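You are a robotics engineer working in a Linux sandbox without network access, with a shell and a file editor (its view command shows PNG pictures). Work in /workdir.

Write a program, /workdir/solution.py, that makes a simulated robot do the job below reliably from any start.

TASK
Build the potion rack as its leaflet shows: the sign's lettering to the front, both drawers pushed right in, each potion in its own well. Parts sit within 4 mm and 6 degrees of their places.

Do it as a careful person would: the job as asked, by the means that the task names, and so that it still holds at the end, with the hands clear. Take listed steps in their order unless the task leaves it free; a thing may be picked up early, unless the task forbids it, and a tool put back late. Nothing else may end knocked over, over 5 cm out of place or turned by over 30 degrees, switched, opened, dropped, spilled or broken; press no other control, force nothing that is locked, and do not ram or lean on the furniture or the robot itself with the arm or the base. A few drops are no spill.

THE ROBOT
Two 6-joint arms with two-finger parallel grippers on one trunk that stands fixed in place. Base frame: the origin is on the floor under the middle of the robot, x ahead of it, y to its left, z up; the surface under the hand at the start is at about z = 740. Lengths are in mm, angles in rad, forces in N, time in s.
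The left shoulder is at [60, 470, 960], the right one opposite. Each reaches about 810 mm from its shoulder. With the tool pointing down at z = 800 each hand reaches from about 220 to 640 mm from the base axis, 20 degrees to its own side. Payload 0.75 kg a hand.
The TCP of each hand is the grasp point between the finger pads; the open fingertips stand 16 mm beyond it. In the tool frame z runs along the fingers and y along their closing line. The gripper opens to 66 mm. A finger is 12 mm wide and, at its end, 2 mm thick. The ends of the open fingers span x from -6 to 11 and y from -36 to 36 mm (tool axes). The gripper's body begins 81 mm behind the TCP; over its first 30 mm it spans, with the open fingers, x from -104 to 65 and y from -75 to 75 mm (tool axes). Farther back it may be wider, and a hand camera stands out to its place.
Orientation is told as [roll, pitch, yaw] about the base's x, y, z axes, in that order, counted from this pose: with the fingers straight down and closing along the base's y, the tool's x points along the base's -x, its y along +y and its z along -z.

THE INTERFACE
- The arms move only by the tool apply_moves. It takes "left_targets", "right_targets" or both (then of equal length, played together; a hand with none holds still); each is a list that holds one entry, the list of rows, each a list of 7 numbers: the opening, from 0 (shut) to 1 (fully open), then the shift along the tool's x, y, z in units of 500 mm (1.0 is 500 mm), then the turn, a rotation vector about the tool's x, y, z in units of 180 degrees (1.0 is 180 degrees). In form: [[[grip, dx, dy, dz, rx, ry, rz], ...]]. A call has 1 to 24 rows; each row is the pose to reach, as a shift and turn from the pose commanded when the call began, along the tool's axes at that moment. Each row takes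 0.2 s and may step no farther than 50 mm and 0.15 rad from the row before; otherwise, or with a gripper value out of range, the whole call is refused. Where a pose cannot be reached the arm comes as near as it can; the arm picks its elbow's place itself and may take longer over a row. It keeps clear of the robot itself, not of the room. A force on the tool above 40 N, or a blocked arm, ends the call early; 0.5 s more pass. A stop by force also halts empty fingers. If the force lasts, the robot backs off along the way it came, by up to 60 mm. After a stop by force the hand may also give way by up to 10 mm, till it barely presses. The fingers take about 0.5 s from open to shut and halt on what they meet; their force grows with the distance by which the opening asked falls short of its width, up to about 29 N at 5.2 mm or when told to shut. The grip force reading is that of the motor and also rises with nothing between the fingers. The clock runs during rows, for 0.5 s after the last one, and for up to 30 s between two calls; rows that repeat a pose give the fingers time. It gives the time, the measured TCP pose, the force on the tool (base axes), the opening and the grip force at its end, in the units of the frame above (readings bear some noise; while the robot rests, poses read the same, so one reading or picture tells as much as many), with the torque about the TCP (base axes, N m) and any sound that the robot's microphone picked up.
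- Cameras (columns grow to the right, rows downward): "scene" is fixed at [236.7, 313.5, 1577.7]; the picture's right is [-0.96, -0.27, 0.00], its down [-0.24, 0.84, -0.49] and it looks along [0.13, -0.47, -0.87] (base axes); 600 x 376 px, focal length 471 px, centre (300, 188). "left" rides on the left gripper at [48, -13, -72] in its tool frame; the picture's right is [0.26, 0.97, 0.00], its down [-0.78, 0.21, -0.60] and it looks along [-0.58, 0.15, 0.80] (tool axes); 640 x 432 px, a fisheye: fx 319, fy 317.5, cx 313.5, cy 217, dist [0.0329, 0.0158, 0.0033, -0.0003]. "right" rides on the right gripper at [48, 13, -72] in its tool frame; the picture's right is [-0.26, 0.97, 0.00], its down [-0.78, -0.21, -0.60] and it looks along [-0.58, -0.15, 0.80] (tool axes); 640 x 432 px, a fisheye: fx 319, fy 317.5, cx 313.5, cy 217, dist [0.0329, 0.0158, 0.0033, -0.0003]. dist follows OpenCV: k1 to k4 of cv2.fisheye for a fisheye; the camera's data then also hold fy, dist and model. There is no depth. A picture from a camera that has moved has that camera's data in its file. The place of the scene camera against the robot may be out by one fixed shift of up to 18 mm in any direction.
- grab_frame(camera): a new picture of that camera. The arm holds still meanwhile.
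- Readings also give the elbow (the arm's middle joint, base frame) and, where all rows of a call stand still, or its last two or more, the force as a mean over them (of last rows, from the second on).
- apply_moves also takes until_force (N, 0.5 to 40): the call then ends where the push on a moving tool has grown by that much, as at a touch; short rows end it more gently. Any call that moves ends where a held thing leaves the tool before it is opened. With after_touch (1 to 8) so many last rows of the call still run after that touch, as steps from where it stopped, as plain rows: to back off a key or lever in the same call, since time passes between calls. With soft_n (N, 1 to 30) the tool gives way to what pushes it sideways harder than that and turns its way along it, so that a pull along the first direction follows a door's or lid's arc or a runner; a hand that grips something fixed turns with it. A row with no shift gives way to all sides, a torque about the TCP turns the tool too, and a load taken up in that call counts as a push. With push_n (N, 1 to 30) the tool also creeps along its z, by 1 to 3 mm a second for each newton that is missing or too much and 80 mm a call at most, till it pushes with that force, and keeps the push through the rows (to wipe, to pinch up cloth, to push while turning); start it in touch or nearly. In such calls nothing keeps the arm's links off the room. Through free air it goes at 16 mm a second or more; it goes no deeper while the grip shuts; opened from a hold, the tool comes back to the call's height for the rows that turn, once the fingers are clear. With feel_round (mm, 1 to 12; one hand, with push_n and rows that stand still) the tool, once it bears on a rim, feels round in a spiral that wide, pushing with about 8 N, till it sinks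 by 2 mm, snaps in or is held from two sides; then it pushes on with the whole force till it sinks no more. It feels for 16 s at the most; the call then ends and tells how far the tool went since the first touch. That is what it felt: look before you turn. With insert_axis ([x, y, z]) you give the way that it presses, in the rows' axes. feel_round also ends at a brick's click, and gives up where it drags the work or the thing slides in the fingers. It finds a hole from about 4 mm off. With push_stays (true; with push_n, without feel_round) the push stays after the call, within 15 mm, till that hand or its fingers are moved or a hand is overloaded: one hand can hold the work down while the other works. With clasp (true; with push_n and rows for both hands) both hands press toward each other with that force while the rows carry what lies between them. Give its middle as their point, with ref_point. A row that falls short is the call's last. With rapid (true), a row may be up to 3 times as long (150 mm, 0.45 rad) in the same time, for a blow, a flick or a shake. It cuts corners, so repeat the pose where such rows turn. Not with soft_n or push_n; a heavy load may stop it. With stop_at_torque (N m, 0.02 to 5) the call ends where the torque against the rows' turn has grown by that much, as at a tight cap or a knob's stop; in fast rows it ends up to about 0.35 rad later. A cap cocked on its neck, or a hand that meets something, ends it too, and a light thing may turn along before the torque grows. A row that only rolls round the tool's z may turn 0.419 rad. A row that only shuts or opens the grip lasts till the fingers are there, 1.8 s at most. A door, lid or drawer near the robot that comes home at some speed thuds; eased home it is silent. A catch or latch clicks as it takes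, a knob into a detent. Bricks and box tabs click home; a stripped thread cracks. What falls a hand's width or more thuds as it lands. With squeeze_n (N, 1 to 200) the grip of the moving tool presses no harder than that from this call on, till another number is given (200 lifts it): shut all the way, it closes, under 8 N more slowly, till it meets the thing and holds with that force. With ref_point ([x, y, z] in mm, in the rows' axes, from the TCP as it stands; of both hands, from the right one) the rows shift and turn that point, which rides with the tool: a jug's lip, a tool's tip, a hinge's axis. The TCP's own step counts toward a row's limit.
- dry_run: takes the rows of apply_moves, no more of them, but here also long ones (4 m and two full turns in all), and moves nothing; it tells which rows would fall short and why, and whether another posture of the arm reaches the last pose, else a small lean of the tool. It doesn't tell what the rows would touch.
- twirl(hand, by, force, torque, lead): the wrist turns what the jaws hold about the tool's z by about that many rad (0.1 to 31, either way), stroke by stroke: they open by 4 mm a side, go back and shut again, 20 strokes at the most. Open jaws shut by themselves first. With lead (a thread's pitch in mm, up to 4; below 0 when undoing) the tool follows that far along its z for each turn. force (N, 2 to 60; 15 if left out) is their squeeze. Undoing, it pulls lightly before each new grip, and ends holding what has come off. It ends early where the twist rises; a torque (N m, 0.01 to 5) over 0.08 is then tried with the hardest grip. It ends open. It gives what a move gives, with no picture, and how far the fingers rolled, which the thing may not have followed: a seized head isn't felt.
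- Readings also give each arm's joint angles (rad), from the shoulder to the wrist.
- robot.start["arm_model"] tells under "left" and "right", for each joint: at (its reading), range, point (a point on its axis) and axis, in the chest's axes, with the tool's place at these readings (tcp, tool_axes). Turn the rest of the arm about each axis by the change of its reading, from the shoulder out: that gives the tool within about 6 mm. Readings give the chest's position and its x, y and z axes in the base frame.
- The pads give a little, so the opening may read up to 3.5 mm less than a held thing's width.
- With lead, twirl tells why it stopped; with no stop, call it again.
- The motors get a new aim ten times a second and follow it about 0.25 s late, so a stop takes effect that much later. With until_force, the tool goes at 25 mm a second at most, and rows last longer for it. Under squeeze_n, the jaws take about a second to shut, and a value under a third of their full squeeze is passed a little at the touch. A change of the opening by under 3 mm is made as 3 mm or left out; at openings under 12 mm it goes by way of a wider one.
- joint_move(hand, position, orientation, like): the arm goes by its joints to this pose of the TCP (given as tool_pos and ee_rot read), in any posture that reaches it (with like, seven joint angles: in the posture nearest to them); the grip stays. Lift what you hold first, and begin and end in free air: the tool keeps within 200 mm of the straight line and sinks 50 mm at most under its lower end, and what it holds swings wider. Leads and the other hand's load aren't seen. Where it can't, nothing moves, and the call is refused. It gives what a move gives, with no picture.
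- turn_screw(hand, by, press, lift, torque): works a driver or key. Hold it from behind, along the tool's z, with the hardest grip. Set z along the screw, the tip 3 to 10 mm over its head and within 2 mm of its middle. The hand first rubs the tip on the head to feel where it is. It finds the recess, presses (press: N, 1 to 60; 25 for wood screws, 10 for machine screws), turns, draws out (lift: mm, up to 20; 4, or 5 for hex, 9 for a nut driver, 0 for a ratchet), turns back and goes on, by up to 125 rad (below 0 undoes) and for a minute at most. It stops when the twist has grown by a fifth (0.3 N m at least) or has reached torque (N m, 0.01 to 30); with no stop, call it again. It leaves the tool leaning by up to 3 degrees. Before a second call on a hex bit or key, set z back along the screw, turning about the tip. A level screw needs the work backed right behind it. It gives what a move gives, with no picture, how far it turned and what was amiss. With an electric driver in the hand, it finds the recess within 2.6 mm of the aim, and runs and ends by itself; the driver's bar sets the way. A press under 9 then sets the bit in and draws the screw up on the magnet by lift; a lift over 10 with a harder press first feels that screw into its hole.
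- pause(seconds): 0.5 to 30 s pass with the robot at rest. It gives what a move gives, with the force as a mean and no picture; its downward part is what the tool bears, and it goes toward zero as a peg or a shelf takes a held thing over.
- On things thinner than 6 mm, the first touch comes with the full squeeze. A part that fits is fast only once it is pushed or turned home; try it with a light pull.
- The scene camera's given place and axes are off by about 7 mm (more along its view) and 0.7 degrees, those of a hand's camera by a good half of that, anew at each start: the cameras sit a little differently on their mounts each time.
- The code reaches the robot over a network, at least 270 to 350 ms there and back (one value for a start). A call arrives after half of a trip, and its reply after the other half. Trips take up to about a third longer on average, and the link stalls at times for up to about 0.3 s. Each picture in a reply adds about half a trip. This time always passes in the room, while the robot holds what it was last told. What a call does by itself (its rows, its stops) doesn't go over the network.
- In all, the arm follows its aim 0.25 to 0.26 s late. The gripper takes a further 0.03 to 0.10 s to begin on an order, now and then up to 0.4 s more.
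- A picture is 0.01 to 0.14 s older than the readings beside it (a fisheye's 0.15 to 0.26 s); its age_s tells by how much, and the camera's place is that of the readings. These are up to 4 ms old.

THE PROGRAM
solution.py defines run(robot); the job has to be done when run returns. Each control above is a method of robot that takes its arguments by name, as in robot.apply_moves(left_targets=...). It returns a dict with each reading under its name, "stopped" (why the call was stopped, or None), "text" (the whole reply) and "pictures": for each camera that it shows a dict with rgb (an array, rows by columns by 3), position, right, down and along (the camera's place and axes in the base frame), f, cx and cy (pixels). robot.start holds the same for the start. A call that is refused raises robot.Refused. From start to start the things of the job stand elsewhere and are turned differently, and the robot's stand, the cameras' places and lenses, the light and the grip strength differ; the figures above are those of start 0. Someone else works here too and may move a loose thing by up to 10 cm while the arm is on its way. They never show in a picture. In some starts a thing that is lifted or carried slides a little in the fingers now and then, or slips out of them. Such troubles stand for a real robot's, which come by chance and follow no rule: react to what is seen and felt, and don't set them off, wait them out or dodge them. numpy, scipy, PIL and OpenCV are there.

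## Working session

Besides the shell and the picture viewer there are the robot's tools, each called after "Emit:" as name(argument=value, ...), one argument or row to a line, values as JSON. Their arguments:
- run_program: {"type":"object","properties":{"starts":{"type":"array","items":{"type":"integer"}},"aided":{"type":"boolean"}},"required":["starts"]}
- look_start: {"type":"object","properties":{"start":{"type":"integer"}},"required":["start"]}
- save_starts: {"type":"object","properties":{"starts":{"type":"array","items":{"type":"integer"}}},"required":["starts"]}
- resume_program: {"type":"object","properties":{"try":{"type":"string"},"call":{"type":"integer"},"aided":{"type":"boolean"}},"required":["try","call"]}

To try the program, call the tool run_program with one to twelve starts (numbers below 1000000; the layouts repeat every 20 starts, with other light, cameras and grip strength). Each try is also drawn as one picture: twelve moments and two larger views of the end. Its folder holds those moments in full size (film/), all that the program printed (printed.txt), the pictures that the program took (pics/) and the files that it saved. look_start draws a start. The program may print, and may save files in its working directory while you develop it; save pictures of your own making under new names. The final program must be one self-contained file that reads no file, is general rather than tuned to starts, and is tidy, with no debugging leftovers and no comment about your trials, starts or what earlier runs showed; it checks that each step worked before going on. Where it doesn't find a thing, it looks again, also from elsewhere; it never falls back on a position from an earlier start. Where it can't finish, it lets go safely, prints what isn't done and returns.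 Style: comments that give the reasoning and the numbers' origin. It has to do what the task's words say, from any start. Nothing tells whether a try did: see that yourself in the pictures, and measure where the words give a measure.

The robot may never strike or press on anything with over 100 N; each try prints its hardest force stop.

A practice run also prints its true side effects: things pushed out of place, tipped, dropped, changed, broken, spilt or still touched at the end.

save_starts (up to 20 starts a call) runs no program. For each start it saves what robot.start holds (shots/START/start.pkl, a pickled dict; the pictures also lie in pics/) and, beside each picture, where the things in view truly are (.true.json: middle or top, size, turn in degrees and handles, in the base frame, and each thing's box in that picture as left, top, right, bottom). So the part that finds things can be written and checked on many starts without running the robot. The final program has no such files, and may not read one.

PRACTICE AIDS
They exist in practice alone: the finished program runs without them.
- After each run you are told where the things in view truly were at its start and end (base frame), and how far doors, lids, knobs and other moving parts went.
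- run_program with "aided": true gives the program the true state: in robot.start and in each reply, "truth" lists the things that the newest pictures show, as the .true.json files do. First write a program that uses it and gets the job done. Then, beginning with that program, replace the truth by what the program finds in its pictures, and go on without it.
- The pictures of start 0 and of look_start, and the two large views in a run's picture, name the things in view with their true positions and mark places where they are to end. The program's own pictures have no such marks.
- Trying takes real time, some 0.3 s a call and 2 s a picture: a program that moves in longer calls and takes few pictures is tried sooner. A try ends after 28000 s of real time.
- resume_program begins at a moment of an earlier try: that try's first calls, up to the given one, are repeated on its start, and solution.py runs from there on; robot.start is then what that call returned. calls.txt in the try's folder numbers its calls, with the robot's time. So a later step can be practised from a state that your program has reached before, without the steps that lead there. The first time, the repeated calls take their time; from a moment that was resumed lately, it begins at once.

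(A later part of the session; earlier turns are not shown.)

```bash
cd /workdir && cat src/j_find.py src/k_seat.py
```

```text
from i_act import *

# ----------------------------------------------------------------------------
# Finding things that may be anywhere
# ----------------------------------------------------------------------------

# The turns that put a part on each of its six sides. One that has fallen among others may rest on any of them.
RESTS = [np.eye(4), turn(EX, 90), turn(EX, -90), turn(EY, 90), turn(EY, -90), turn(EY, 180)]
BEARINGS = unit(RANDOM.normal(size=(400, 3)))


@functools.lru_cache(None)
def skin_of(name):
    """Points spread evenly over a shape, their normals and materials, and the area that each shows to each bearing."""
    shape, found = SHAPES[name], []
    for eye in shape.middle + 2000 * BEARINGS[:100]:
        rays = unit(shape.middle + RANDOM.uniform(-1, 1, (80, 3)) * shape.radius - eye)
        depth, solid, normal = shape.cast(eye, rays)
        found.append(np.column_stack([eye + rays * np.minimum(depth, 1e6)[:, None], normal, shape.materials[solid]])[depth < np.inf])
    found = RANDOM.permutation(np.vstack(found))[:200]
    points, normals = found[:, :3], found[:, 3:6]
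    free = np.array([shape.cast(point + 0.1 * normal, BEARINGS)[0] == np.inf for point, normal in zip(points, normals)])
    area = np.maximum(normals @ BEARINGS.T, 0) * free
    return points, normals, found[:, 6].astype(int), (area / (area.mean(1, keepdims=True) + 0.03)).T


def within(area, points):
    return ((points > area[0]) & (points < area[1])).all(-1)


def density(tone, mean, deviation):
    """A normal density over the tones, bar a constant. Whole faces vary less than their rims, hence the 0.7."""
    return np.exp(-0.5 * (((tone - mean) / (0.7 * deviation)) ** 2).sum(-1)) / (0.7 * deviation).prod(-1)


class Clues:
    """What the colours of one picture, at half its size, tell about things that aren't known yet.

    A pixel speaks for a material as far as its colour is likelier for that than for what else could be
    there: the known thing at that pixel, or whatever is common in the picture.
    """

    def __init__(self, view, known):
        self.view, coarse = view, view.rgb[::2, ::2]
        self.width, self.pixels = coarse.shape[1], 2.0 * np.indices(coarse.shape[:2])[::-1].reshape(2, -1).T
        self.rays, self.tone = view.rays(self.pixels), tones(coarse).reshape(-1, 3) - view.cast
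        self.densities = np.array([[density(self.tone, mean, deviation * slack) for mean, deviation in zip(means, TONE_SPREAD)]
                                   for means, slack in zip(TONES, TONE_SLACK)], np.float32)
        cell = TONE_SPREAD[0] / 2
        bins = tuple(((self.tone - self.tone.min(0)) / cell).astype(int).T)
        counts = np.zeros(np.max(bins, 1) + 1)
        np.add.at(counts, bins, 1)
        self.common = (gaussian_filter(counts, 1)[bins] / len(self.tone) + 1e-5) * (2 * np.pi) ** 1.5 / cell.prod()
        self.otherwise, self.depth = self.common.copy(), np.full(len(self.tone), np.inf)
        self.explain(known)

    def explain(self, bodies):
        depth, _, material, upward, _ = self.view.render(bodies, self.pixels)
        nearer = depth < self.depth
        self.depth[nearer] = depth[nearer]
        self.otherwise[nearer] = (self.common + density(self.tone, *expected_tones(material, upward)))[nearer] / 2

    def promising_rays(self, name, area, count):
        eye, rays = self.view.camera.pose[:3, 3], self.rays
        ground = eye + rays * (BOARD_LEVEL - eye[2]) / np.minimum(rays[:, 2:], -0.01)
        odds = self.densities[np.unique(SHAPES[name].materials)].max((0, 1)) / self.otherwise
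        promise = np.log(np.maximum(odds, 1)) ** 3 * (self.view.shows(self.pixels) & within(area, ground[:, :2])) + 1e-12
        return rays[RANDOM.choice(len(promise), count, p=promise / promise.sum())]

    def rate(self, name, axes, origins):
        """The evidence that the thing would account for in each pose, weighted by its share of the picture."""
        points, normals, materials, areas = skin_of(name)
        eye = self.view.camera.pose
        sight = points @ (eye[:3, :3].T @ axes).transpose(0, 2, 1) + apply(inv(eye), origins)[:, None]
        distance, pixels = np.linalg.norm(sight, axis=2), self.view.project(sight)
        shown = self.view.shows(pixels)
        index = (pixels * shown[..., None] / 2 + 0.5).astype(int) @ (1, self.width)
        shown &= distance < self.depth[index] + 10
        bearing = (((eye[:3, 3] - origins)[:, None] @ axes)[:, 0] - SHAPES[name].middle) @ BEARINGS.T
        odds = self.densities[materials, (axes[:, 2] @ normals.T < 0.7).astype(int), index] / self.otherwise[index]
        return (areas[bearing.argmax(1)] * shown * np.log(0.05 + odds) / distance).sum(1)


class Search:
    """Finds parts in a few pictures: their colours suggest poses, and their edges decide among them.

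    A guess is a row of: resting face, x and y of the middle, yaw, two angles of lean, and a height over the surface.
    """

    def __init__(self, views, board, things):
        self.views, self.things = views, [board, *things]
        self.ground = Body("ground", board.pose, SHAPES["ground"])
        self.clues = [Clues(view, [self.ground, *self.things]) for view in views]
        # The heights of all that a part could have come to rest on, on a 5 mm grid, and those of the broad surfaces alone.
        grid = np.stack([*np.mgrid[0:800:5, -700:700:5], np.full((160, 280), BOARD_LEVEL - 9)], -1).reshape(-1, 3)
        eye, heights = np.array([400, 0, 1e4]), grid[:, 2]
        for body in self.things:
            reach = body.shape.cast(apply(inv(body.pose), eye), unit(grid - eye) @ body.pose[:3, :3])[0]
            heights = np.maximum(heights, eye[2] + reach * unit(grid - eye)[:, 2])
        self.tops = cv2.dilate(heights.reshape(160, 280), np.ones((3, 3)))
        self.levels = cv2.dilate(cv2.erode(heights.reshape(160, 280), np.ones((7, 7))), np.ones((9, 9)))

    def _poses(self, name, rests, guesses, perched):
        """A perched part rests on the highest thing under any of it, others on the broad surface under their middle."""
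        def cells(points):
            return tuple(np.moveaxis(np.clip((points + (0, 700)) / 5 + 0.5, 0, (159, 279)).astype(int), -1, 0))

        shape = SHAPES[name]
        axes = Rotation.from_euler("zxy", guesses[:, 3:6]).as_matrix() @ rests[guesses[:, 0].astype(int)]
        if perched:
            skin = (skin_of(name)[0][:100] - shape.middle) @ axes.transpose(0, 2, 1)
            heights = (self.tops[cells(guesses[:, None, 1:3] + skin[..., :2])] - skin[..., 2]).max(1) + guesses[:, 6]
        else:
            lowest = (axes[:, 2] @ (shape.corners - shape.middle).T).min(1)
            heights = self.levels[cells(guesses[:, 1:3])] - lowest + np.abs(guesses[:, 6])
        return axes, np.column_stack([guesses[:, 1:3], heights]) - axes @ shape.middle

    def _first_guesses(self, name, area, rests, lean, perched, clues, count=1000):
        """Each one puts some point of the thing on some promising pixel."""
        rays, eye = clues.promising_rays(name, area, count), clues.view.camera.pose[:3, 3]
        guesses = np.column_stack([RANDOM.integers(len(rests), size=count), np.zeros((count, 2)),
                                   RANDOM.uniform(-np.pi, np.pi, count), RANDOM.normal(0, (DEG, DEG, 0.6), (count, 3)) * lean])
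        points = RANDOM.choice(skin_of(name)[0], count)[..., None]
        for _ in range(3):
            axes, origins = self._poses(name, rests, guesses, perched)
            at = origins + (axes @ points)[..., 0]
            guesses[:, 1:3] += (eye + rays * (at[:, 2:] - eye[2]) / np.minimum(rays[:, 2:], -0.2) - at)[:, :2]
        return guesses

    def _rate(self, name, area, rests, guesses, perched):
        axes, origins = self._poses(name, rests, guesses, perched)
        return np.where(within(area, guesses[:, 1:3]), sum(clues.rate(name, axes, origins) for clues in self.clues), -np.inf)

    def suggestions(self, name, area, rests, lean, perched):
        """Breeds poses that cover the pixels which speak for the thing. Gives the best few that differ."""
        shape, rests = SHAPES[name], np.array(rests)[:, :3, :3]
        guesses = np.vstack([self._first_guesses(name, area, rests, lean, perched, clues) for clues in self.clues for _ in rests])
        for scale in 1, 0.7, 0.5, 0.3, 0.2, 0.1, 0:
            values = np.concatenate([self._rate(name, area, rests, guesses[k:k + 500], perched) for k in range(0, len(guesses), 500)])
            order = np.argsort(-values)
            niches = np.round(guesses[order, :4] / (1, 15 + shape.radius / 2, 15 + shape.radius / 2, 0.8))
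            best = order[np.sort(np.unique(niches, axis=0, return_index=True)[1])[:int(15 + 45 * scale)]]
            strides = 0, shape.radius / 6, shape.radius / 6, 0.25, lean * DEG / 2, lean * DEG / 2, lean / 3
            steps = RANDOM.normal(0, strides, (25, len(best), 7)) * scale
            guesses = (guesses[best] + steps * (np.arange(25) > 0)[:, None, None]).reshape(-1, 7)
        kept = []
        for axes, origin, value in zip(*self._poses(name, rests, guesses[:len(best)], perched), values[best]):
            where = pose(origin, axes)
            if value > 0 and not any(alike(name, where, other) for other in kept) and not self._clashes(shape, where):
                kept.append(where)
        return [(where, min(lean / 2, 6)) for where in kept[:8]]

    def _clashes(self, shape, where):
        """Whether it cuts into a known thing or coincides with one. The plinth's slots are only drawn on it."""
        return any(gap(shape, where, body.shape, body.pose) < (-15 if body.name == "plinth" else -3.5)
                   or np.linalg.norm(apply(where, shape.middle) - apply(body.pose, body.shape.middle)) < 6
                   for body in [self.ground, *self.things])

    def find(self, part, poses):
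        """Puts the part at the best of these poses, once fitted, if the pictures bear it out. Each comes with its lean."""
        found, last = [], part.pose
        for where, lean in poses:
            level = inv(where) @ shift(*apply(where, part.shape.middle))
            part.put(where, None, spread((5, 5, 0.7 + lean / 2), (0.7 + lean, 0.7 + lean, 9), level))
            fit = Fit(self.views, [*self.things, part], [part]).run()
            count, share = fit.support(part)
            # A right pose has three quarters of its edge points or more, a wrong one seldom half.
            if count >= 25 and share > 0.65 and not self._clashes(part.shape, part.pose):
                found.append((count * (share - 0.55), part.pose, fit.doubt_of(part)))
            fit.restore(fit.priors)
        part.local = last
        if found:
            _, where, doubt = max(found, key=lambda one: one[0])
            part.lay(where, 1, 1)
            part.doubt = part.doubt + doubt
            self.things.append(part)
            for clues in self.clues:
                clues.explain([part])
        return bool(found)


def alike(name, a, b):
    middle = SHAPES[name].middle
    turned = min(apart(a @ twin, b)[1] for twin in symmetries_of(name))
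    return np.linalg.norm(apply(a, middle) - apply(b, middle)) < 8 and turned < 15


def guess_plinth(view):
    """The plinth is redder than the board round it, in any light. Slides its outline over a plan view in 5 mm cells."""
    cells = np.stack([*np.mgrid[200:800:5, -450:450:5], np.full((120, 180), BOARD_LEVEL + PLINTH_TOP)], -1)
    pixels = view.pixels(cells)
    tone, shown = tones(view.sample(pixels) ** (1 / GAMMA)), view.shows(pixels)
    # Neither the black fingers nor the white leaflet have a say.
    shown &= tone[..., 0] > np.percentile(tone[shown][:, 0], 75) - 0.7
    shown &= tone[..., 1] > np.median(tone[shown][:, 1]) - 0.1
    redness = tone[..., 1] - tone[..., 2]
    redness = np.clip(redness - np.median(redness[shown]), -0.15, 0.3) * shown
    guesses = []
    for yaw in range(-45, 46, 3):
        around = np.stack([*np.mgrid[-170:171:5, -170:171:5], np.zeros((69, 69))], -1) @ rot(EZ * yaw * DEG)
        outside = (np.abs(around) - SHAPES["plinth"].high)[..., :2].max(-1) - 0.1
        (inner, n), (outer, m) = ([cv2.filter2D(np.float32(image), -1, np.float32(zone), borderType=cv2.BORDER_CONSTANT)
                                   for image in (redness, shown)] for zone in (outside < 0, (outside > 0) & (outside < 30)))
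        score = (inner / (n + 1) - outer / (m + 1)) * np.sqrt(np.abs(n * m) / (n + m + 1))
        guesses.append((score.max(), shift(*cells.reshape(-1, 3)[score.argmax(), :2], BOARD_LEVEL) @ turn(EZ, yaw)))
    return max(guesses, key=lambda guess: guess[0])[1]


def see_plinth(arm, view):
    """The plinth's pose by this hand's readings, which may be tilted by their error; None if it isn't in view."""
    guess, doubt = guess_plinth(view), spread((6, 6, 14), (4, 4, 3))
    for stray in np.zeros(6), *RANDOM.multivariate_normal(np.zeros(6), doubt, 5):
        plinth = Body("plinth", guess @ from_twist(stray), SHAPES["plinth"], doubt=doubt)
        board = Body("board", np.eye(4), SHAPES["board"], plinth)
        count, share = Fit([view], [plinth, board, *arm.bodies], [plinth, board]).run(balance=True).support(plinth)
        if count > 60 and share > 0.85:
            return plinth.pose
    return None
from j_find import *

# ----------------------------------------------------------------------------
# Feeling a part into its place
# ----------------------------------------------------------------------------


class Seating:
    """One attempt along one way. command is the displacement that the arm is told, which a touch keeps it from."""

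    PUSH = 2.5  # N: enough to stay in touch, too little to twist a part in the fingers
    DRAG = 4.0  # N: above the friction of that push, well under the 10 N that shift the board

    def __init__(self, bench, arm, place, way):
        self.bench, self.arm, self.part, self.place, self.way = bench, arm, arm.held, place, way
        self.command = way.entry.copy()

    def tool(self, displacement):
        return self.place.pose @ self.way.displaced(displacement) @ inv(self.part.local)

    @property
    def displacement(self):
        return self.way.displacement(inv(self.place.pose) @ self.part.pose)

    def depth(self, displacement):
        return (displacement - self.way.entry)[:3] @ self.way.inward

    def lean(self, command, push=PUSH, rows=2):
        commands = np.linspace(self.command, command, rows + 1)[1:]
        self.arm.play([self.arm.error.joints_for(self.tool(step)) for step in commands], force=push and push * self.way.inward)
        self.command = command

    def land(self):
        for mm in 20, 6:
            self.arm.move(self.tool(self.way.before(mm)), 10)
            sight(self.bench, self.arm, self.part)
            if has_slid(self.arm):
                raise Mishap(f"the {self.part.name} has slid in the fingers")
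        self.arm.settle(self.tool(self.way.before(5)), 0.9, 0.4, 3)
        self.arm.play(self.arm.line(self.tool(self.way.entry), 2))
        self.lean(self.way.entry)

    def sweep(self, direction, goal, deep_enough):
        """Drags the part until it is there, has dropped in or is blocked, and then eases off to a light lean."""
        inward, most = self.way.inward, 2 + self.DRAG * self.arm.give(direction)
        while True:
            now = self.displacement
            lead = (self.command - now)[:3] @ direction
            step = inward * max(self.depth(now) - self.depth(self.command), 0)
            if self.depth(now) > deep_enough or now[:3] @ direction > goal or lead > most:
                self.command = self.command + np.concatenate([step - direction * max(lead - most / 3, 0), np.zeros(3)])
                return
            self.lean(self.command + np.concatenate([step + direction * np.clip(most / 4, 1, 2), np.zeros(3)]))

    def swing_in(self, depth):
        """With the pivot hanging this deep, draws the part to the end of its slot and straightens it there."""
        way = self.way
        self.command = self.displacement
        self.command[2] = way.entry[2] - depth
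        while (self.command - self.displacement)[:3] @ way.swing < 2.5 and self.displacement[:3] @ way.swing < 3:
            self.lean(self.command + np.concatenate([1.5 * way.swing, np.zeros(3)]), None)
        self.lean(np.concatenate([self.command[:3], way.end[3:]]), None, rows=8)

    def sink(self, push, rocking=np.zeros(6)):
        """Follows the part in. The command is never more than 4 mm ahead, or the part would turn in the fingers."""
        way = self.way
        while True:
            before = self.depth(self.displacement)
            rest = max(self.depth(way.end) - before - 4, 0)
            self.lean(way.end + rocking - np.concatenate([way.inward * rest, np.zeros(3)]), push)
            if rest == 0 or self.depth(self.displacement) < before + 1:
                return

    def press_home(self):
        """Straightens the part while it still leans on the walls, then pushes, and rocks it if it binds."""
        way = self.way
        self.lean(np.concatenate([self.command[:3], way.end[3:]]), rows=5)
        self.sink(self.PUSH)
        # Along the view, the pictures can be out by 3 mm. So a part that won't budge is given ever more, up to
        # where it is still safe to let go; a view from the side then tells whether it sits.
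        for push, near_enough in (3, 1.5), (5, 2.5), (8, 3.5), (None, 4.5):
            sight(self.bench, self.arm, self.part)
            left = way.end - self.displacement
            if left[:3] @ way.inward < near_enough and np.abs(left[3:5]).max() < 4:
                return True
            if not push or self.depth(self.displacement) < 2 or apart(self.arm.grasp.tool, inv(self.part.local))[1] > 10:
                return False
            for across in np.delete(np.eye(3), np.abs(way.inward).argmax(), axis=0):
                for sign in 1, -1, 0:
                    self.sink(push, sign * np.concatenate([2 * across, 1.5 * across]))

    def back_out(self):
        now, self.arm.trim[:] = self.displacement, 0
        self.arm.move(self.tool(now - np.concatenate([self.way.inward * (self.depth(now) + 18), np.zeros(3)])), 6)

    def run(self):
        self.land()
        # The arm's give makes the first touch read 2 mm deep. More than that means that the part is held higher than seen.
        excess = np.clip(self.depth(self.displacement) - 2, 0, 3)
        for direction, goal, deep_enough in self.way.sweeps:
            self.sweep(direction, goal, deep_enough + excess)
        self.lean(self.command)
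        sight(self.bench, self.arm, self.part)
        if self.depth(self.displacement) > 3:
            if self.way.swing is not None:
                self.swing_in(5.5 + excess / 2)
            if self.press_home():
                self.lean(self.displacement, 1)
                return True
        self.back_out()
        return False


def seat(bench, part, hold, place):
    """Fits the held part in and lets go. The retries take turns among the ways that need the same posture."""
    arm = hold.arm
    part.relabel(inv(hold.twin))
    arm.grasp = Grasp(hold.twin @ hold.grasp.tool, hold.grasp.width, hold.grasp.flaw, hold.grasp.seating_flaw)
    ways = [hold.way] + [way for way in place.ways if way is not hold.way and np.linalg.norm((way.entry - hold.way.entry)[3:]) < 7]
    travel(bench, arm, Seating(bench, arm, place, hold.way).tool(hold.way.before(20)))
    for way in itertools.islice(itertools.cycle(ways), 4):
        if Seating(bench, arm, place, way).run():
            let_go(arm)
            # Its place guides it sideways. How deep it has gone and how it leans is for the picture to tell.
            guide = np.where(np.abs(way.inward), 2, place.play[:3] / 2 + 0.2)
            part.put(place.pose @ shift(*way.end[:3]), None, spread(guide, (1.5, 1.5, 0.5 if way.inward[2] else 1.5)))
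            sight(bench, arm, part)
            return
    part.failures[arm, hold.grasp] += 1
    raise Mishap(f"the {place.title} didn't go in")


def push_drawer(bench, drawer, place):
    """Pushes a drawer that stands in its bay right in, with the shut fingertips on its knob."""
    knob, options, obstacles = apply(place.pose, (-42.5, 0, 18)), [], bench.obstacles(drawer)
    way_left = max((inv(drawer.pose) @ place.pose)[0, 3], 0)
    for arm, tilt, yaw, flip in itertools.product(bench.arms, (20, 32, 45), (-40, -20, 0, 20, 40), (0, 180)):
        tool = shift(*knob) @ turn(EZ, yaw) @ turn(EY, -tilt) @ pose(axes=FINGERS_DOWN) @ turn(EZ, flip)
        corner = np.array([4.4 + 5 * np.sign(tool[0, 0]), 0, 16])  # the one of the fingertips' corners that leads
        tools = np.array([shift(-back) @ tool @ shift(*-corner) for back in (-2, way_left / 2, way_left + 12)])
        flaw = posture_flaw(arm, tools).max() + abs(yaw) / 50 + apart(arm.hand.pose, tool)[0] / 200
        if flaw < np.inf:
            options.append((flaw + crowding(arm, 0, tools, obstacles) + crowding(arm, PEEP, tools[2:], obstacles), arm, tools))
    flaw, arm, tools = min(options, key=lambda option: option[0], default=(np.inf, None, None))
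    if flaw == np.inf:
        raise Mishap(f"no hand can reach the {place.title}'s knob")
    park(bench, bench.other(arm))
    arm.opening = PEEP
    travel(bench, arm, tools[2])
    sight(bench, arm, drawer)
    arm.grip(0)
    arm.settle(drawer.pose @ shift(-7) @ inv(place.pose) @ tools[0])
    postures = arm.line(tools[0], 3)
    arm.play(postures)
    arm.play(postures[-1:] * 2, force=3 * place.pose[:3, 0])
    drawer.lay(place.pose, 3, 1)
    arm.move(shift(-30) @ tools[0], 10)
    arm.grip(PEEP)
    sight(bench, arm, drawer)
```

```bash
cd /workdir && cat src/l_stock.py src/m_job.py
```

```text
from k_seat import *

# ----------------------------------------------------------------------------
# Taking stock: at the start, and after every mishap
# ----------------------------------------------------------------------------

# Points in the plinth's frame and the directions from which to look at them. The first two show the two
# groups of parts, and with the rest the views take in the whole board and the bench beside it.
ROUND = (((0, 200, 30), (0.5, 0, -1)), ((-10, -220, 0), (0.5, 0, -1)), ((-100, -60, 0), (0, 0, -1)),
         ((-10, -220, 0), (0.2, 0.6, -1)), ((60, -120, 0), (0.2, 0.3, -1)), ((-80, -360, 0), (0, 0, -1)),
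         ((-100, 100, 0), (0, 0, -1)), ((0, 200, 30), (0.3, -0.6, -1)), ((60, 120, 0), (0.2, -0.3, -1)),
         ((-40, 360, 0), (0, 0, -1)), ((-100, -500, 0), (0, 0, -1)), ((-100, 500, 0), (0, 0, -1)))


def go_to_see(bench, arms, target, direction, distance=320):
    """Brings the best placed of these hands to a view of the target. Gives that arm, or None if none can."""
    arms = [arm for arm in arms if not arm.held] or arms
    options = [(*viewpoint(bench, arm, target, direction, distance), arm) for arm in arms]
    _, tool, arm = min(options, key=lambda option: option[0])
    if tool is None:
        return None
    try:
        park(bench, bench.other(arm))
        arm.opening = 0 if arm.held else OPENING
        travel(bench, arm, tool)
    except NoWay:
        return None
    return arm


def find_rack(bench):
    """Anchors the frame on the plinth and tells each arm where it stands against it. Gives the two views."""
    views = []
    for arm in bench.arms[::-1]:
        picture, elsewhere = bench.robot.start["pictures"][arm.name], [(0, 0), (-60, -120), (-60, 120), (60, -200), (60, 200)]
        bench.calibrate_camera(arm, picture)
        seen = None if arm.aim_is_exact else see_plinth(arm, bench.view(arm, picture))  # once it has moved, that picture is stale
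        while seen is None:
            if not elsewhere:
                raise Stuck(f"the {arm.name} hand's camera doesn't find the plinth")
            if go_to_see(bench, [arm], apply(bench.plinth.pose, (*elsewhere.pop(0), 0)), (0.4, 0, -1), 360):
                picture = bench.picture(arm)
                seen = see_plinth(arm, bench.view(arm, picture))
        if not views:
            bench.plinth.local = shift(*seen[:2, 3], BOARD_LEVEL) @ turn(EZ, np.arctan2(seen[1, 0], seen[0, 0]) / DEG)
        arm.error.unanchor(bench.plinth.pose[:3, 3])
        arm.error.learn(arm.q, bench.plinth.pose @ inv(seen) @ arm.hand.pose, spread(3, 0.5))
        views.append(bench.look(arm, picture=picture))
    return views


def seek(bench, search, part, tumbled, reach):
    """Tries the part's last pose and the rails, and then the bench within reach (mm) of where it was."""
    area = bench.plinth.pose[:2, 3] + np.array([(-230, -600), (230, 600)])
    likely = [(bench.board.pose @ shift(x, y) @ turn(EZ, yaw + half), 1)
              for name, x, y, yaw, _ in RAILS for half in (0, 180) if name == part.name]
    if part.drift is not None:
        middle = apply(part.pose, part.shape.middle)[:2]
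        area = np.clip(middle + [[-reach], [reach]], *area)
        likely = [(part.pose, 4)] + [(where, lean) for where, lean in likely if within(area, where[:2, 3])]
    elif search.find(part, likely):
        return True
    likely += search.suggestions(part.name, area, RESTS[:1], 0, False)
    # A fallen part may lie flat, across a rail or another part, on the rack's pegs, or lean on the rack.
    for lean, perched in ((0, False), (10, False), (6, True), (25, True)) * tumbled:
        likely += search.suggestions(part.name, area, RESTS, lean, perched)
    return search.find(part, likely)


def search_in(bench, views):
    return Search(views, bench.board, [bench.stand, *(body for body in bench.things[1:] if body.parent is None)])


def borne_out(bench, part, views):
    """From afar a part can look much the same upside down. So it is sought once more, in close views from two sides."""
    middle = apply(part.pose, part.shape.middle)
    for side in 1, -1:
        arm = go_to_see(bench, bench.arms, middle, (0.5, 0.9 * side, -1), 210)
        views = views + ([bench.look(arm)] if arm else [])
    return seek(bench, search_in(bench, views[-4:]), part, True, 35)


def find_missing(bench, views=()):
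    """Looks from ever more places until all parts are known: round where a part was, then all over the bench."""
    views, first_time = list(views), not bench.parts
    sights = [(apply(part.pose, part.shape.middle), direction) for part in bench.missing[:1] if not first_time
              for direction in ((0.3, 0, -1), (0.4, 0.6, -1), (0.4, -0.6, -1))]
    sights += [(apply(bench.plinth.pose, target), direction) for target, direction in ROUND]
    for count, (target, direction) in enumerate(sights, 1):
        arm = go_to_see(bench, bench.arms, target, direction)
        views = views[-4:] + ([bench.look(arm)] if arm else [])
        if arm and count >= 2:
            search = search_in(bench, views)
            for part in list(bench.missing):
                last = part.local
                found = seek(bench, search, part, not first_time or count > 4, 170 if count <= 3 else 1000)
                if found and (first_time or borne_out(bench, part, views)):
                    bench.regain(part)
                else:
                    part.local = last
            if not bench.missing:
                return
    bench.vain_searches += 1
    names = " and the ".join(part.name for part in bench.missing)
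    raise (Mishap if bench.vain_searches < 3 else Stuck)(f"can't find the {names}")


def get_clear(bench, arm):
    """Draws a hand that is close to things away from them."""
    if room_at(bench, arm, arm.q) < 10:
        arm.trim[:] = 0
        arm.play(np.linspace(arm.q, way_out(bench, arm, arm.q), 6)[1:])


def find_in_hand(bench, arm):
    """Finds a part that has swung round in the fingers, for which it takes the other hand's view from the side."""
    part, other = arm.held, bench.other(arm)
    if arm.hand.pose[2, 3] < BOARD_LEVEL + 170:  # its far end may still rest on something
        arm.play(np.linspace(arm.q, raised(arm, arm.q, 90), 10)[1:])
    bench.parts.remove(part)
    views = [bench.look(arm)]
    bench.parts.append(part)
    middle, across = apply(arm.hand.pose, PINCH), arm.hand.pose[:3, 1]
    outward = unit(middle - other.kinematics.shoulder)
    options = [viewpoint(bench, other, middle, outward + side * across, distance) for side in (1, -1) for distance in (240, 320, 420)]
    _, tool = min(options, key=lambda option: option[0])
    if tool is not None:
        other.opening = OPENING
        travel(bench, other, tool)
        bench.parts.remove(part)
        views.append(bench.look(other))
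        bench.parts.append(part)
    pinch, before = arm.grasp.tool @ shift(*PINCH), part.local
    part.local = inv(arm.grasp.tool)
    count, share = refit(part, views, bench.bodies, spread((3, 1, 3), (2, 6, 2), pinch), spread((5, 0, 5), (0, 35, 0), pinch), 60)
    park(bench, other)
    part.doubtful &= count < 20 or share < 0.6
    part.attach(arm.hand, inv(before if count < 20 or share < 0.6 else part.local), PINCH)
    if part.doubtful:
        raise Mishap(f"can't make out how the {part.name} sits in the fingers")


def regain_bearings(bench):
    """The board has been pushed, or a hand isn't where it seems. Each arm finds the rack again from above."""
    for arm in bench.arms:
        if go_to_see(bench, [arm], bench.plinth.pose[:3, 3], (0.6, 0, -1), 380):
            arm.error.unanchor(bench.plinth.pose[:3, 3])
            bench.look(arm)


def take_stock(bench):
    """Finds out what the hands still hold, gets them clear, and finds again whatever isn't where it was."""
    for arm in bench.arms:
        part = arm.held
        if part:
            arm.grip(0)
            if not arm.grasp.fits(arm.width):
                print(f"the {part.name} has slipped out")
                arm.held, part.doubtful = None, True
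                for other in bench.parts:
                    if other.parent is None and not other.place:
                        other.lay(other.pose, 2, 2)  # it may have been hit
                part.lay(shift(z=BOARD_LEVEL - apply(part.pose, part.shape.corners)[:, 2].min()) @ part.pose, 5, 5)
        get_clear(bench, arm)
    if bench.astray:
        regain_bearings(bench)
    for arm in bench.arms:
        if part := arm.held:
            bench.look(arm, part)
            if part.support[1] < 0.62:  # seen edge on, a plate that has swung round still matches half of its edges
                find_in_hand(bench, arm)
            has_slid(arm)
    for part in [part for part in bench.parts if part.doubtful and part.parent is None]:
        bench.lose(part)
    if bench.missing:
        find_missing(bench)
from l_stock import *

# ----------------------------------------------------------------------------
# The job
# ----------------------------------------------------------------------------


def departure(part, place):
    """How far a part's middle is from its place (mm) and by how much it is turned (degrees).

    What the rack itself rules out is the pictures' error and doesn't count: no part sinks below its place,
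    and a drawer in its bay can only be too far out.
    """
    relative = inv(place.plinth.pose @ place.local) @ part.pose
    off = apply(relative, part.shape.middle) - part.shape.middle
    off[2] -= np.clip(off[2], -3, 0)
    turned = min(apart(twin, relative)[1] for twin in symmetries_of(part.name))
    if part.kind == "potion":
        turned = np.arccos(min(relative[2, 2], 1)) / DEG
    if in_bay(part, place):
        return max(-off[0], 0), 0.0
    return np.linalg.norm(off), turned


def sits(part, place):
    """Well inside the task's 4 mm and 6 degrees, which leaves room for the pictures' error."""
    return not part.doubtful and max(np.divide(departure(part, place), (2.8, 4.5))) < 1


def in_bay(part, place):
    off = to_twist(inv(place.pose) @ part.pose)
    return part.kind == "drawer" and (np.abs(off + (25, 0, 0, 0, 0, 0)) < (31, 6, 5, 0.12, 0.12, 0.2)).all()


def measure(bench, part, views):
    """Measures a part in the rack without taking for granted that it sits: a wedged one looks much the same."""
    middle = shift(*part.shape.middle)
    count, share = refit(part, views, bench.things, spread(2, 2, middle), spread(2.5, 5, middle), 7)
    # In plain view, a plate has over nine tenths of its edge points, and the other parts have seven tenths.
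    part.doubtful = count >= 20 and share < (0.8 if count >= 70 and part.kind not in STANDS_ALONE else 0.45)
    part.lay(part.pose, 1, 1)


def look_at_rack(bench, arms, target, side):
    """A view from the front and from one side, as a list that is empty if no hand gets there."""
    arm = go_to_see(bench, arms, target, (1, 0.6 * side, -1), 240)
    return [bench.look(arm)] if arm else []


def sits_from_two_sides(bench, part, place):
    views, arm = [bench.last_view], min(bench.arms, key=lambda arm: apart(arm.hand.pose, place.pose)[0])
    views += look_at_rack(bench, [arm], apply(part.pose, part.shape.middle), arm.kinematics.hand_sign)
    measure(bench, part, views)
    return sits(part, place)


def settle_in(part, place):
    """From now on the part counts as built in."""
    part.relabel(min(symmetries_of(part.name), key=lambda twin: apart(part.pose @ twin, place.pose)[1]))
    place.part, part.place = part, place
    part.keep_to_place()


def in_the_way(bench, part, place):
    """The other loose parts that lie in a place or in the way into it."""
    passing = [place.pose @ step for step in (*place.ways[0].steps, np.eye(4))]
    return [other for other in bench.parts if other is not part and not other.place
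            and min(gap(part.shape, where, other.shape, other.pose) for where in passing) < 3]


def take_anyhow(bench, parts):
    """Picks up the first of these parts that a hand can get at, to be laid aside or passed on. Tells whether there was one."""
    for part in parts:
        if hold := next(iter(pickups(bench, part, part.pose)), None) or awkward_pickup(bench, part):
            pick_up(bench, part, hold)
            has_slid(hold.arm)
            return True
    return False


def follow(bench, route, part, place):
    arm = route.first.arm
    if not arm.held:
        pick_up(bench, part, route.first)
        if has_slid(arm):
            return
    if route.seat:
        seat(bench, part, route.seat, place)
    elif route.taker:
        hand_over(bench, part, arm, route.taker, route.meeting)
    else:
        put_down(bench, arm, route.spot)


def advance(bench, places):
    """Takes the next step toward filling one of these open places."""
    holder = next((arm for arm in bench.arms if arm.held), None)
    loose = [holder.held] if holder else [part for part in bench.parts if not part.place]
    pairs = [(part, place) for place in places for part in loose if part.name == place.name]
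    for part, place in pairs * (not holder):
        if max(np.divide(departure(part, place), (8, 12))) < 1 and sits_from_two_sides(bench, part, place):
            return settle_in(part, place)
        if part.doubtful:
            raise Mishap(f"the {part.name} doesn't look right")
        if in_bay(part, place):
            return push_drawer(bench, part, place)
    # A part that has been taken before comes first: it may lie awkwardly, and what is built next could shut it in.
    for group in ([pair for pair in pairs if (pair[0].origin is None) == untouched] for untouched in (False, True)):
        blockers = {pair: in_the_way(bench, *pair) for pair in group}
        options = [(route, *pair) for pair in group if not blockers[pair] and (route := plan_route(bench, *pair))]
        if options:
            return follow(bench, *min(options, key=lambda option: option[0].flaw))
        if holder:
            return lay_aside(bench, holder)
        if take_anyhow(bench, dict.fromkeys(sum(blockers.values(), []) + [part for part, _ in group])):
            return
    neighbours = [other for other in loose if other.kind in STANDS_ALONE and other.name != places[0].name
                  and any(gap(part.shape, part.pose, other.shape, other.pose) < FAR for part, _ in pairs)]
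    if not take_anyhow(bench, neighbours):
        raise Stuck(f"no hand can get at the {places[0].name}")


def inspect(bench, steps):
    """Measures what has been built afresh, from two sides. Gives the places whose parts don't sit.

    They count as open again, unless later steps have been built round them.
    """
    middle, faulty = apply(bench.plinth.pose, (-10, 0, 80)), []
    views = look_at_rack(bench, bench.arms, middle, 1) + look_at_rack(bench, bench.arms, middle, -1)
    built = [[place for place in step if place.part] for step in steps]
    for k, place in ((k, place) for k, step in enumerate(built) for place in step):
        part, before = place.part, place.part.pose
        measure(bench, part, views)
        if not sits(part, place):
            faulty.append(place)
            if part.kind in ("sign", "drawer", "potion") or not any(built[k + 1:]):
                part.leave_place()
                continue
            part.local, part.doubtful = before, False
        part.keep_to_place()
    return faulty


def build(bench, steps):
    """Works through the leaflet's steps. After a mishap it takes stock and goes on from what it finds."""
    turns = collections.Counter()
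    find_missing(bench, find_rack(bench))
    while True:
        places = tuple(next(filter(None, ([place for place in step if not place.part] for step in steps)), []))
        # A part takes up to five turns of this loop when all goes well. If it takes many more, the fault may lie in the rack.
        turns[places] += 1
        if turns[places] > (35 if places else 5):
            raise Stuck("too many tries")
        try:
            take_stock(bench)
            if places and turns[places] % 9:
                advance(bench, places)
            elif not (faulty := inspect(bench, steps)) and not places:
                return
            elif not places and all(place.part for place in faulty):
                raise Stuck("not seen to sit: " + ", ".join(place.title for place in faulty))
        except Mishap as mishap:
            print(mishap)


def withdraw(bench):
    """Sets down whatever is still held, if possible where it was taken from, and takes the hands away."""
    for arm in bench.arms:
        for action in (lambda: get_clear(bench, arm), lambda: arm.held and put_down(bench, arm, arm.held.origin),
                       lambda: arm.held and lower_to_touch(arm), lambda: park(bench, arm)):
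            try:
                action()
            except Mishap as mishap:
                print(mishap)


def run(robot):
    bench = Bench(robot)
    steps = leaflet_steps(bench.plinth)
    try:
        build(bench, steps)
    except (Stuck, Mishap) as reason:
        print("giving up:", reason)
    withdraw(bench)
    undone = [place.title for step in steps for place in step if not place.part]
    print("not in place: " + ", ".join(undone) if undone else "the rack is built")
```

```bash
cd /workdir && cat tmp/reseek.py && cat exp/dev.py && cat exp/drop.py exp/drop2.py && cat tools/replay.py
```

```text
"""Replays the first searches after each drop with the current code: ./py tmp/reseek.py run [run..]"""
from replay import *
import time
def events(run):
    L=open(run+'/log.txt').read().split('\n')
    for i,l in enumerate(L):
        m=re.match(r'\[(\d+)\] !! the (.*) has slipped out',l)
        if m:
            looks=[];old=None
            for x in L[i+1:]:
                if re.match(r'\[\d+\] (pick_up|!!|awk|settle|push)',x): break
                if k:=re.match(r'   look(\d+)',x): looks.append(int(k.group(1)))
                if k:=re.match(r'   seek %s \(True, 35\) True \[(.*?)\] err\[(.*?)\]'%m.group(2),x):
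                    if np.abs(np.fromstring(k.group(2),sep=' ')).max()<6: old=np.fromstring(k.group(1),sep=' ')
            yield int(m.group(1)),m.group(2),looks,old
def setup(run,call,looks):
    b=state(run,call);b.vain_searches=0
    st=pickle.load(open('shots/%d/start.pkl'%(int(run.split('start')[1])%20),'rb'));nom={}
    for a in b.arms:
        ax=Rotation.from_euler("xyz",st[a.name+"_ee_rot"]).as_matrix()@FINGERS_DOWN
        nom[a]=inv(pose(st[a.name+'_tool_pos'],ax))@camera_pose(st['pictures'][a.name])
        if part:=a.held:
            a.held=None;part.lay(shift(z=BOARD_LEVEL-apply(part.pose,part.shape.corners)[:,2].min())@part.pose,5,5);p=part;b.lose(p)
            for o in b.parts:
                if o.parent is None and not o.place: o.lay(o.pose,2,2)
    for a in b.arms: a.hand.local=pose(a.kinematics.shoulder+(250,0,60),FINGERS_DOWN)
    def gen():
        for c in looks:
            n,P=pic(run,c);a=b.arms[n=='right'];a.q=a.kinematics.joints(camera_pose(P)@inv(nom[a]));a.set_fingers(66)
            v=b.look(a,picture=P);a.hand.local=pose(a.kinematics.shoulder+(250,0,60),FINGERS_DOWN);yield v
    return b,p,gen()
if __name__=='__main__':
  for run in sys.argv[1:]:
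    run,*only=run.split(':');run='runs/'+run
    for call,name,looks,old in events(run):
        if only and str(call) not in only: continue
        b,p,gen=setup(run,call,looks[:3]);views=[];t=time.time();r=False
        for v in gen:
            views.append(v)
            if len(views)>=2 and (r:=seek(b,search_in(b,views),p,True,170)): break
        now=inv(b.plinth.pose)@p.pose
        if old is not None:
            O=from_twist(np.r_[old[:3],old[3:]*DEG]);ok=r and (alike(name,now,O) or 'potion' in name and np.linalg.norm(apply(now,(0,0,40))-apply(O,(0,0,40)))<8)
        print(run[5:],call,name,len(views),'found' if r else 'NOT FOUND','(no ref)' if old is None else 'same' if ok else 'DIFFERS',np.r_[apply(now,p.shape.middle),rotvec(now[:3,:3])/DEG].round() if r and (old is None or not ok) else '','%.0fs'%(time.time()-t),flush=True)
import pickle, time, traceback, builtins, sys, os
np.set_printoptions(precision=1,suppress=True,linewidth=200)
LOG=open('log.txt','w')
def log(*a): builtins.print(*a,file=LOG,flush=True)
def print(*a): builtins.print(f'[{DEV["calls"]}]',*a);log(f'[{DEV["calls"]}] !!',*a)
def P(x,y,z,r=0,p=0,w=0): return shift(x,y,z)@turn(EZ,w)@turn(EY,p)@turn(EX,r)@pose(axes=FINGERS_DOWN)
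def tw(T): t=to_twist(T);return np.r_[t[:3],t[3:]/DEG]
def overlay(view,edges,scale=1.5):
    im=cv2.resize(np.clip(view.rgb[...,::-1],0,255).astype('u1'),None,fx=scale,fy=scale,interpolation=cv2.INTER_CUBIC)
    if edges is not None and len(edges.owner):
        off=edges.offsets();pl,w,_=edges.match(off,0.8)
        for p,ww in zip(edges.pixels+off[:,None]*edges.across,w):
            cv2.circle(im,tuple(((p+.5)*scale*16-8).astype(int)),16,(255,255,0) if ww>0.45 else (255,0,255),-1,cv2.LINE_AA,4)
    return im[::-1,::-1].copy() if view.bend is not None else im
CAP=1500
DEV=dict(t0=time.time(),n=0,calls=0,truth=None,fit=None,P=None,seen={})
KIND={'stepped side':'side','drawer divider':'divider','bottle tread':'tread','herb drawer':'drawer','potions sign':'sign'}
def truthpose(t): return shift(t['centre'][0],t['centre'][1],t['foot_top_z'][0])@turn(EZ,t['yaw']+90)
def _truth(T):
    DEV['truth']=T
    for t in T:
        if t['name']=='potion rack plinth': DEV['P']=truthpose(t)
class Spy:
    def __init__(s,robot): s.robot=robot;s.start=robot.start;s.Refused=robot.Refused;_truth(robot.start.get('truth') or [])
    def __getattr__(s,name):
        def call(**k):
            try: r=getattr(s.robot,name)(**k)
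            except s.Refused as e: print('REFUSED',name,e);raise
            DEV['calls']+=1;DEV['reply']=r
            if DEV['calls']>CAP or time.time()-DEV['t0']>2400: raise RuntimeError('CAP')
            if r.get('truth'): _truth(r['truth'])
            if 'out of reach' in r.get('text',''): log('   SHORT',[l for l in r['text'].split('\n') if 'out of reach' in l])
            if r.get('stopped'): log('   STOPPED',DEV['calls'],r['stopped'])
            for l in r.get('text','').split('\n'):
                if 'sound' in l.lower() or 'heard' in l.lower(): log('   SOUND',DEV['calls'],l)
            return r
        return call
def after(cls,name,fn):
    old=getattr(cls,name)
    def new(self,*a,**k):
        r=old(self,*a,**k);fn(self,r,*a,**k);return r
    setattr(cls,name,new)
def announce(name,fn):
    old=globals()[name]
    def new(*a,**k):
        log(f'[{DEV["calls"]}] {name}',fn(*a,**k));return old(*a,**k)
    globals()[name]=new
def _note(self,r,reply):
    q=np.delete(reply[self.name+'_joint angles'],2)
    if np.abs(q-self.q).max()>0.05: print('POSTURE DIFFERS',q.tolist(),self.q.round(3).tolist())
after(Arm,'note',_note)
_keep=Bench.keep
def keep(self,arm,fit):
    DEV['fit']=fit
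    for e in fit.edges: cv2.imwrite(f'fit{DEV["calls"]:04d}.jpg',overlay(e.view,e),[cv2.IMWRITE_JPEG_QUALITY,85])
    DEV['before']=arm.error.true_pose(arm.q);DEV['raw']={p:p.pose for p in self.parts};_keep(self,arm,fit)
Bench.keep=keep
def terr(b,part):
    T=[t for t in DEV['truth'] or [] if KIND.get(t['name'],t['name'])==part.name]
    if not T or DEV['P'] is None: return ''
    c=apply(DEV['P']@inv(b.plinth.pose)@part.pose,part.shape.middle);t=min(T,key=lambda t:np.linalg.norm(t['centre']-c));return f' err{c-t["centre"]}'
def _look(self,ok,arm,part=None,picture=None):
    f=DEV['fit'];S=lambda *p:'%d,%.2f'%f.support(*p)
    s=f'   look{DEV["calls"]} {arm.name[0]} marks={S(*self.landmarks)} hand{tw(inv(DEV["before"])@arm.hand.pose)}'
    if part:
        s+=f' {part.name}={S(part)}'
        if part.parent is arm.hand: s+=f' w={arm.width} slid{np.array(apart(arm.grasp.tool,inv(part.local)))}'
        s+=f' at{tw(inv(self.plinth.pose)@part.pose)}'+terr(self,part)
    log(s,*[f'{p.name}:{S(p)}' for p in self.parts if p is not part and f.misses(p,0.5,15)],*['DOUBT:'+p.name for p in self.parts if p.doubtful])
after(Bench,'look',_look)
after(Seating,'lean',lambda self,r,*a,**k:log(f'      lean{DEV["calls"]} cmd{self.command} now{self.displacement} F{self.arm.force} depth {self.depth(self.displacement):.1f}'))
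after(Seating,'run',lambda self,r:(log if r else print)('    seating',self.place.title,'->',r,self.displacement))
_sweep=Seating.sweep
def sweep(self,*a): log('    sweep',a,self.displacement);return _sweep(self,*a)
Seating.sweep=sweep
def desc(h,where=None):
    g=h.grasp;s=f"{h.arm.name[0].upper()} {h.flaw:.1f} p{g.pinch.round()}"
    if where is not None:
        T=where@h.twin@g.tool;s+=f" z{(T[:3,2]*10).round()} cam{(T[:3,0]*10).round()} str{h.arm.kinematics.stretch(T):.0f}"
    return s.replace('. ',' ').replace('.]',']').replace('  ',' ')
announce('pick_up',lambda b,p,h:f'{p.name} {desc(h,p.pose)}')
announce('seat',lambda b,p,h,pl:f'{pl.title} {desc(h,pl.pose)} pivot{h.way.pivot} entry{h.way.entry}')
announce('hand_over',lambda b,p,g,t,m:f'{p.name} {m[:3,3]} {desc(t,m)}')
announce('put_down',lambda b,a,s:tw(s))
announce('push_drawer',lambda b,d,pl:pl.title)
announce('find_missing',lambda b,v=():[p.name for p in b.missing])
announce('settle_in',lambda p,pl:f'{pl.title} {tw(inv(pl.plinth.pose@pl.local)@p.pose)}')
announce('awkward_pickup',lambda b,p:p.name)
announce('lay_aside',lambda b,a:a.held.name)
announce('inspect',lambda b,pl:'')
announce('find_in_hand',lambda b,a:a.held.name)
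_refit=refit
def refit(part,views,bodies,doubt,strays,count):
    t=time.time();a=part.pose;r=_refit(part,views,bodies,doubt,strays,count)
    if count>4: log(f'   refit {part.name} {len(views)} views %d,%.2f moved{tw(inv(a)@part.pose)}{terr(DEV["bench"],part)} {time.time()-t:.0f}s'%r)
    return r
after(Bench,'view',lambda self,r,*a,**k:DEV.update(bench=self))
_seek=seek
def seek(b,s,p,*a):
    t=time.time();r=_seek(b,s,p,*a);log(f'   seek {p.name} {a} {r} {tw(inv(b.plinth.pose)@p.pose) if r else ""}{terr(b,p) if r else ""} {time.time()-t:.0f}s');return r
seek.__name__='seek'
_sits=sits
def sits(p,pl):
    r=_sits(p,pl);o=tw(inv(pl.plinth.pose@pl.local)@p.pose)
    if np.abs(o[:3]).max()<15: log('   sits',pl.title,r,o)
    return r
after(Fit,'run',lambda self,r,**k:DEV.update(last=self))
class Pk(pickle.Pickler):
    def persistent_id(s,o):
        if isinstance(o,(Spy,View)): return ('robot',0)
        if isinstance(o,Shape):
            for k,v in {**SHAPES,**FINGER_SHAPES}.items():
                if v is o: return ('shape',k)
    def reducer_override(s,o):
        if isinstance(o,type) and o.__module__==Bench.__module__ and o.__name__ in globals(): return eval,('__import__("builtins").CLASSES["%s"]'%o.__name__,)
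        return NotImplemented
builtins.CLASSES=globals()
def checkpoint(b):
    with open(f'state{DEV["calls"]}.pkl','wb') as f: Pk(f).dump((b,DEV['calls'],DEV['P']))
def restore(robot,path):
    class Up(pickle.Unpickler):
        def persistent_load(s,p): return robot if p[0]=='robot' else {**SHAPES,**FINGER_SHAPES}[p[1]]
    b,DEV['calls'],DEV['P']=Up(open(path,'rb')).load()
    b.astray=getattr(b,'astray',False);b.vain_searches=0
    steps=leaflet_steps(b.plinth);places={p.title:p for s in steps for p in s}
    for p in b.parts:
        if p.place: p.place=places[p.place.title];p.place.part=p
    return b,steps
_stock=take_stock
def take_stock(b):
    if DEV.get('ck')!=DEV['calls']: checkpoint(b);DEV['ck']=DEV['calls'];log('== checkpoint',DEV['calls'])
    return _stock(b)
RESUME=None
_run=run
def run(robot):
    global Bench,leaflet_steps,find_rack,find_missing
    t0=time.time();robot=Spy(robot)
    try:
        if RESUME:
            b,steps=restore(robot,RESUME);fm=find_missing
            find_rack=lambda b:'skip';find_missing=lambda b,v=():None if v=='skip' else fm(b,v)
            HOOK(b,steps) if 'HOOK' in globals() else None
            try: build(b,steps)
            except (Stuck,Mishap) as e: print('giving up',e)
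            withdraw(b)
        else: _run(robot)
    except Exception as e: print('CAP' if str(e)=='CAP' else traceback.format_exc()[-900:])
    print('real %.0f s'%(time.time()-t0))
_blook=Bench.look
def blook(self,arm,part=None,picture=None):
    if part is not None and part.parent is arm.hand:
        picture=picture or self.picture(arm)
        with open(f'snap{DEV["calls"]}.pkl','wb') as f: Pk(f).dump((self,DEV['truth'],DEV['P']))
    return _blook(self,arm,part,picture)
Bench.look=blook
DROPS=collections.Counter({'side':2,'divider':1})
NSTEPS=2
_travel=travel
def travel(b,arm,tool):
    part=arm.held
    if 'rng' not in DEV: DEV['rng']=np.random.default_rng(int(abs(sum(b.robot.start['left_tool_pos'])*1000))+SEED)
    if part and DROPS[part.name]>0 and not getattr(part,'dropped',0):
        part.dropped=1;DROPS[part.name]-=1
        arm.resync();path=plan_path(b,arm,arm.error.joints_for(tool))
        if path is not None:
            k=min(int(DEV['rng'].choice([5,5,6,6,7,8,8,10,14,22])),len(path));arm.trim[:]=0
            arm.play(path[:k]);print('DROP',part.name,'row',k,'of',len(path),'at',tw(inv(b.plinth.pose)@part.pose))
            arm.grip(min(arm.grasp.width+14,66));arm.aim_is_exact=arm.aim_is_exact
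            raise Mishap('dropped')
    return _travel(b,arm,tool)
SEED=0
_find_rack=find_rack
def build(bench,steps):
    find_missing(bench,find_rack(bench))
    for step in steps[:NSTEPS]:
        turns=0
        while places:=[p for p in step if not p.part]:
            turns+=1
            try:
                if turns>12*len(step): raise Stuck('too many')
                take_stock(bench);advance(bench,places)
            except Mishap as e:
                print(e)
                if "can't find" in str(e): turns+=5
            except Stuck as e:
                print('SKIP',places[0].title,e);withdraw(bench);bench.missing.clear();break
    inspect(bench,steps)
DROPS=collections.Counter({'tread':2,'sign':1,'drawer':1,'red potion':1,'blue potion':1,'green potion':1,'yellow potion':1})
NSTEPS=9
"""Offline access to a dev run: state(run, call) -> bench at the last checkpoint; pic(run, call) -> (arm name, picture)."""
from off import *
import builtins,re,sys
builtins.CLASSES=globals()
def calls(run,pre,ext): return sorted(int(re.search(pre+r'(\d+)',f).group(1)) for f in glob.glob(f'{run}/{pre}*.{ext}'))
def load(path,robot=None):
    class Up(pickle.Unpickler):
        def persistent_load(s,p): return robot if p[0]=='robot' else {**SHAPES,**FINGER_SHAPES}[p[1]]
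    return Up(open(path,'rb')).load()
def state(run,call):
    n=max(c for c in calls(run,'state','pkl') if c<=call)
    return load(f'{run}/state{n}.pkl')[0]
def pic(run,call):
    fs=sorted((f for f in glob.glob(run+'/pics/*.png') if '/000_' not in f),key=lambda f:int(f.split('/')[-1].split('_')[0]));k=[int(l.split()[0]) for l in open(run+'/calls.txt') if 'grab_frame' in l].index(call)
    p=json.load(open(fs[k][:-3]+'json'));p['rgb']=cv2.imread(fs[k])[...,::-1].copy()
    return ('left' if 'left' in os.path.basename(fs[k]) else 'right'),p
def draw(view,edges=None,scale=1.5,flip=True):
    im=cv2.resize(np.clip(view.rgb[...,::-1],0,255).astype('u1'),None,fx=scale,fy=scale,interpolation=cv2.INTER_CUBIC)
    if edges is not None and len(edges.owner):
        off=edges.offsets();pl,w,_=edges.match(off,0.8)
        for p,ww in zip(edges.pixels+off[:,None]*edges.across,w):
            cv2.circle(im,tuple(((p+.5)*scale*16-8).astype(int)),16 if scale<2.5 else 28,(255,255,0) if ww>0.45 else (255,0,255),-1,cv2.LINE_AA,4)
    return im[::-1,::-1].copy() if flip else im
def grid(ims,cols,path):
    ims=list(ims);H=max(i.shape[0] for i in ims);W=max(i.shape[1] for i in ims)
    ims=[np.pad(i,((0,H-i.shape[0]),(0,W-i.shape[1]),(0,0))) for i in ims]
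    while len(ims)%cols: ims.append(ims[0]*0)
    cv2.imwrite(path,np.vstack([np.hstack(ims[i:i+cols]) for i in range(0,len(ims),cols)]))
```

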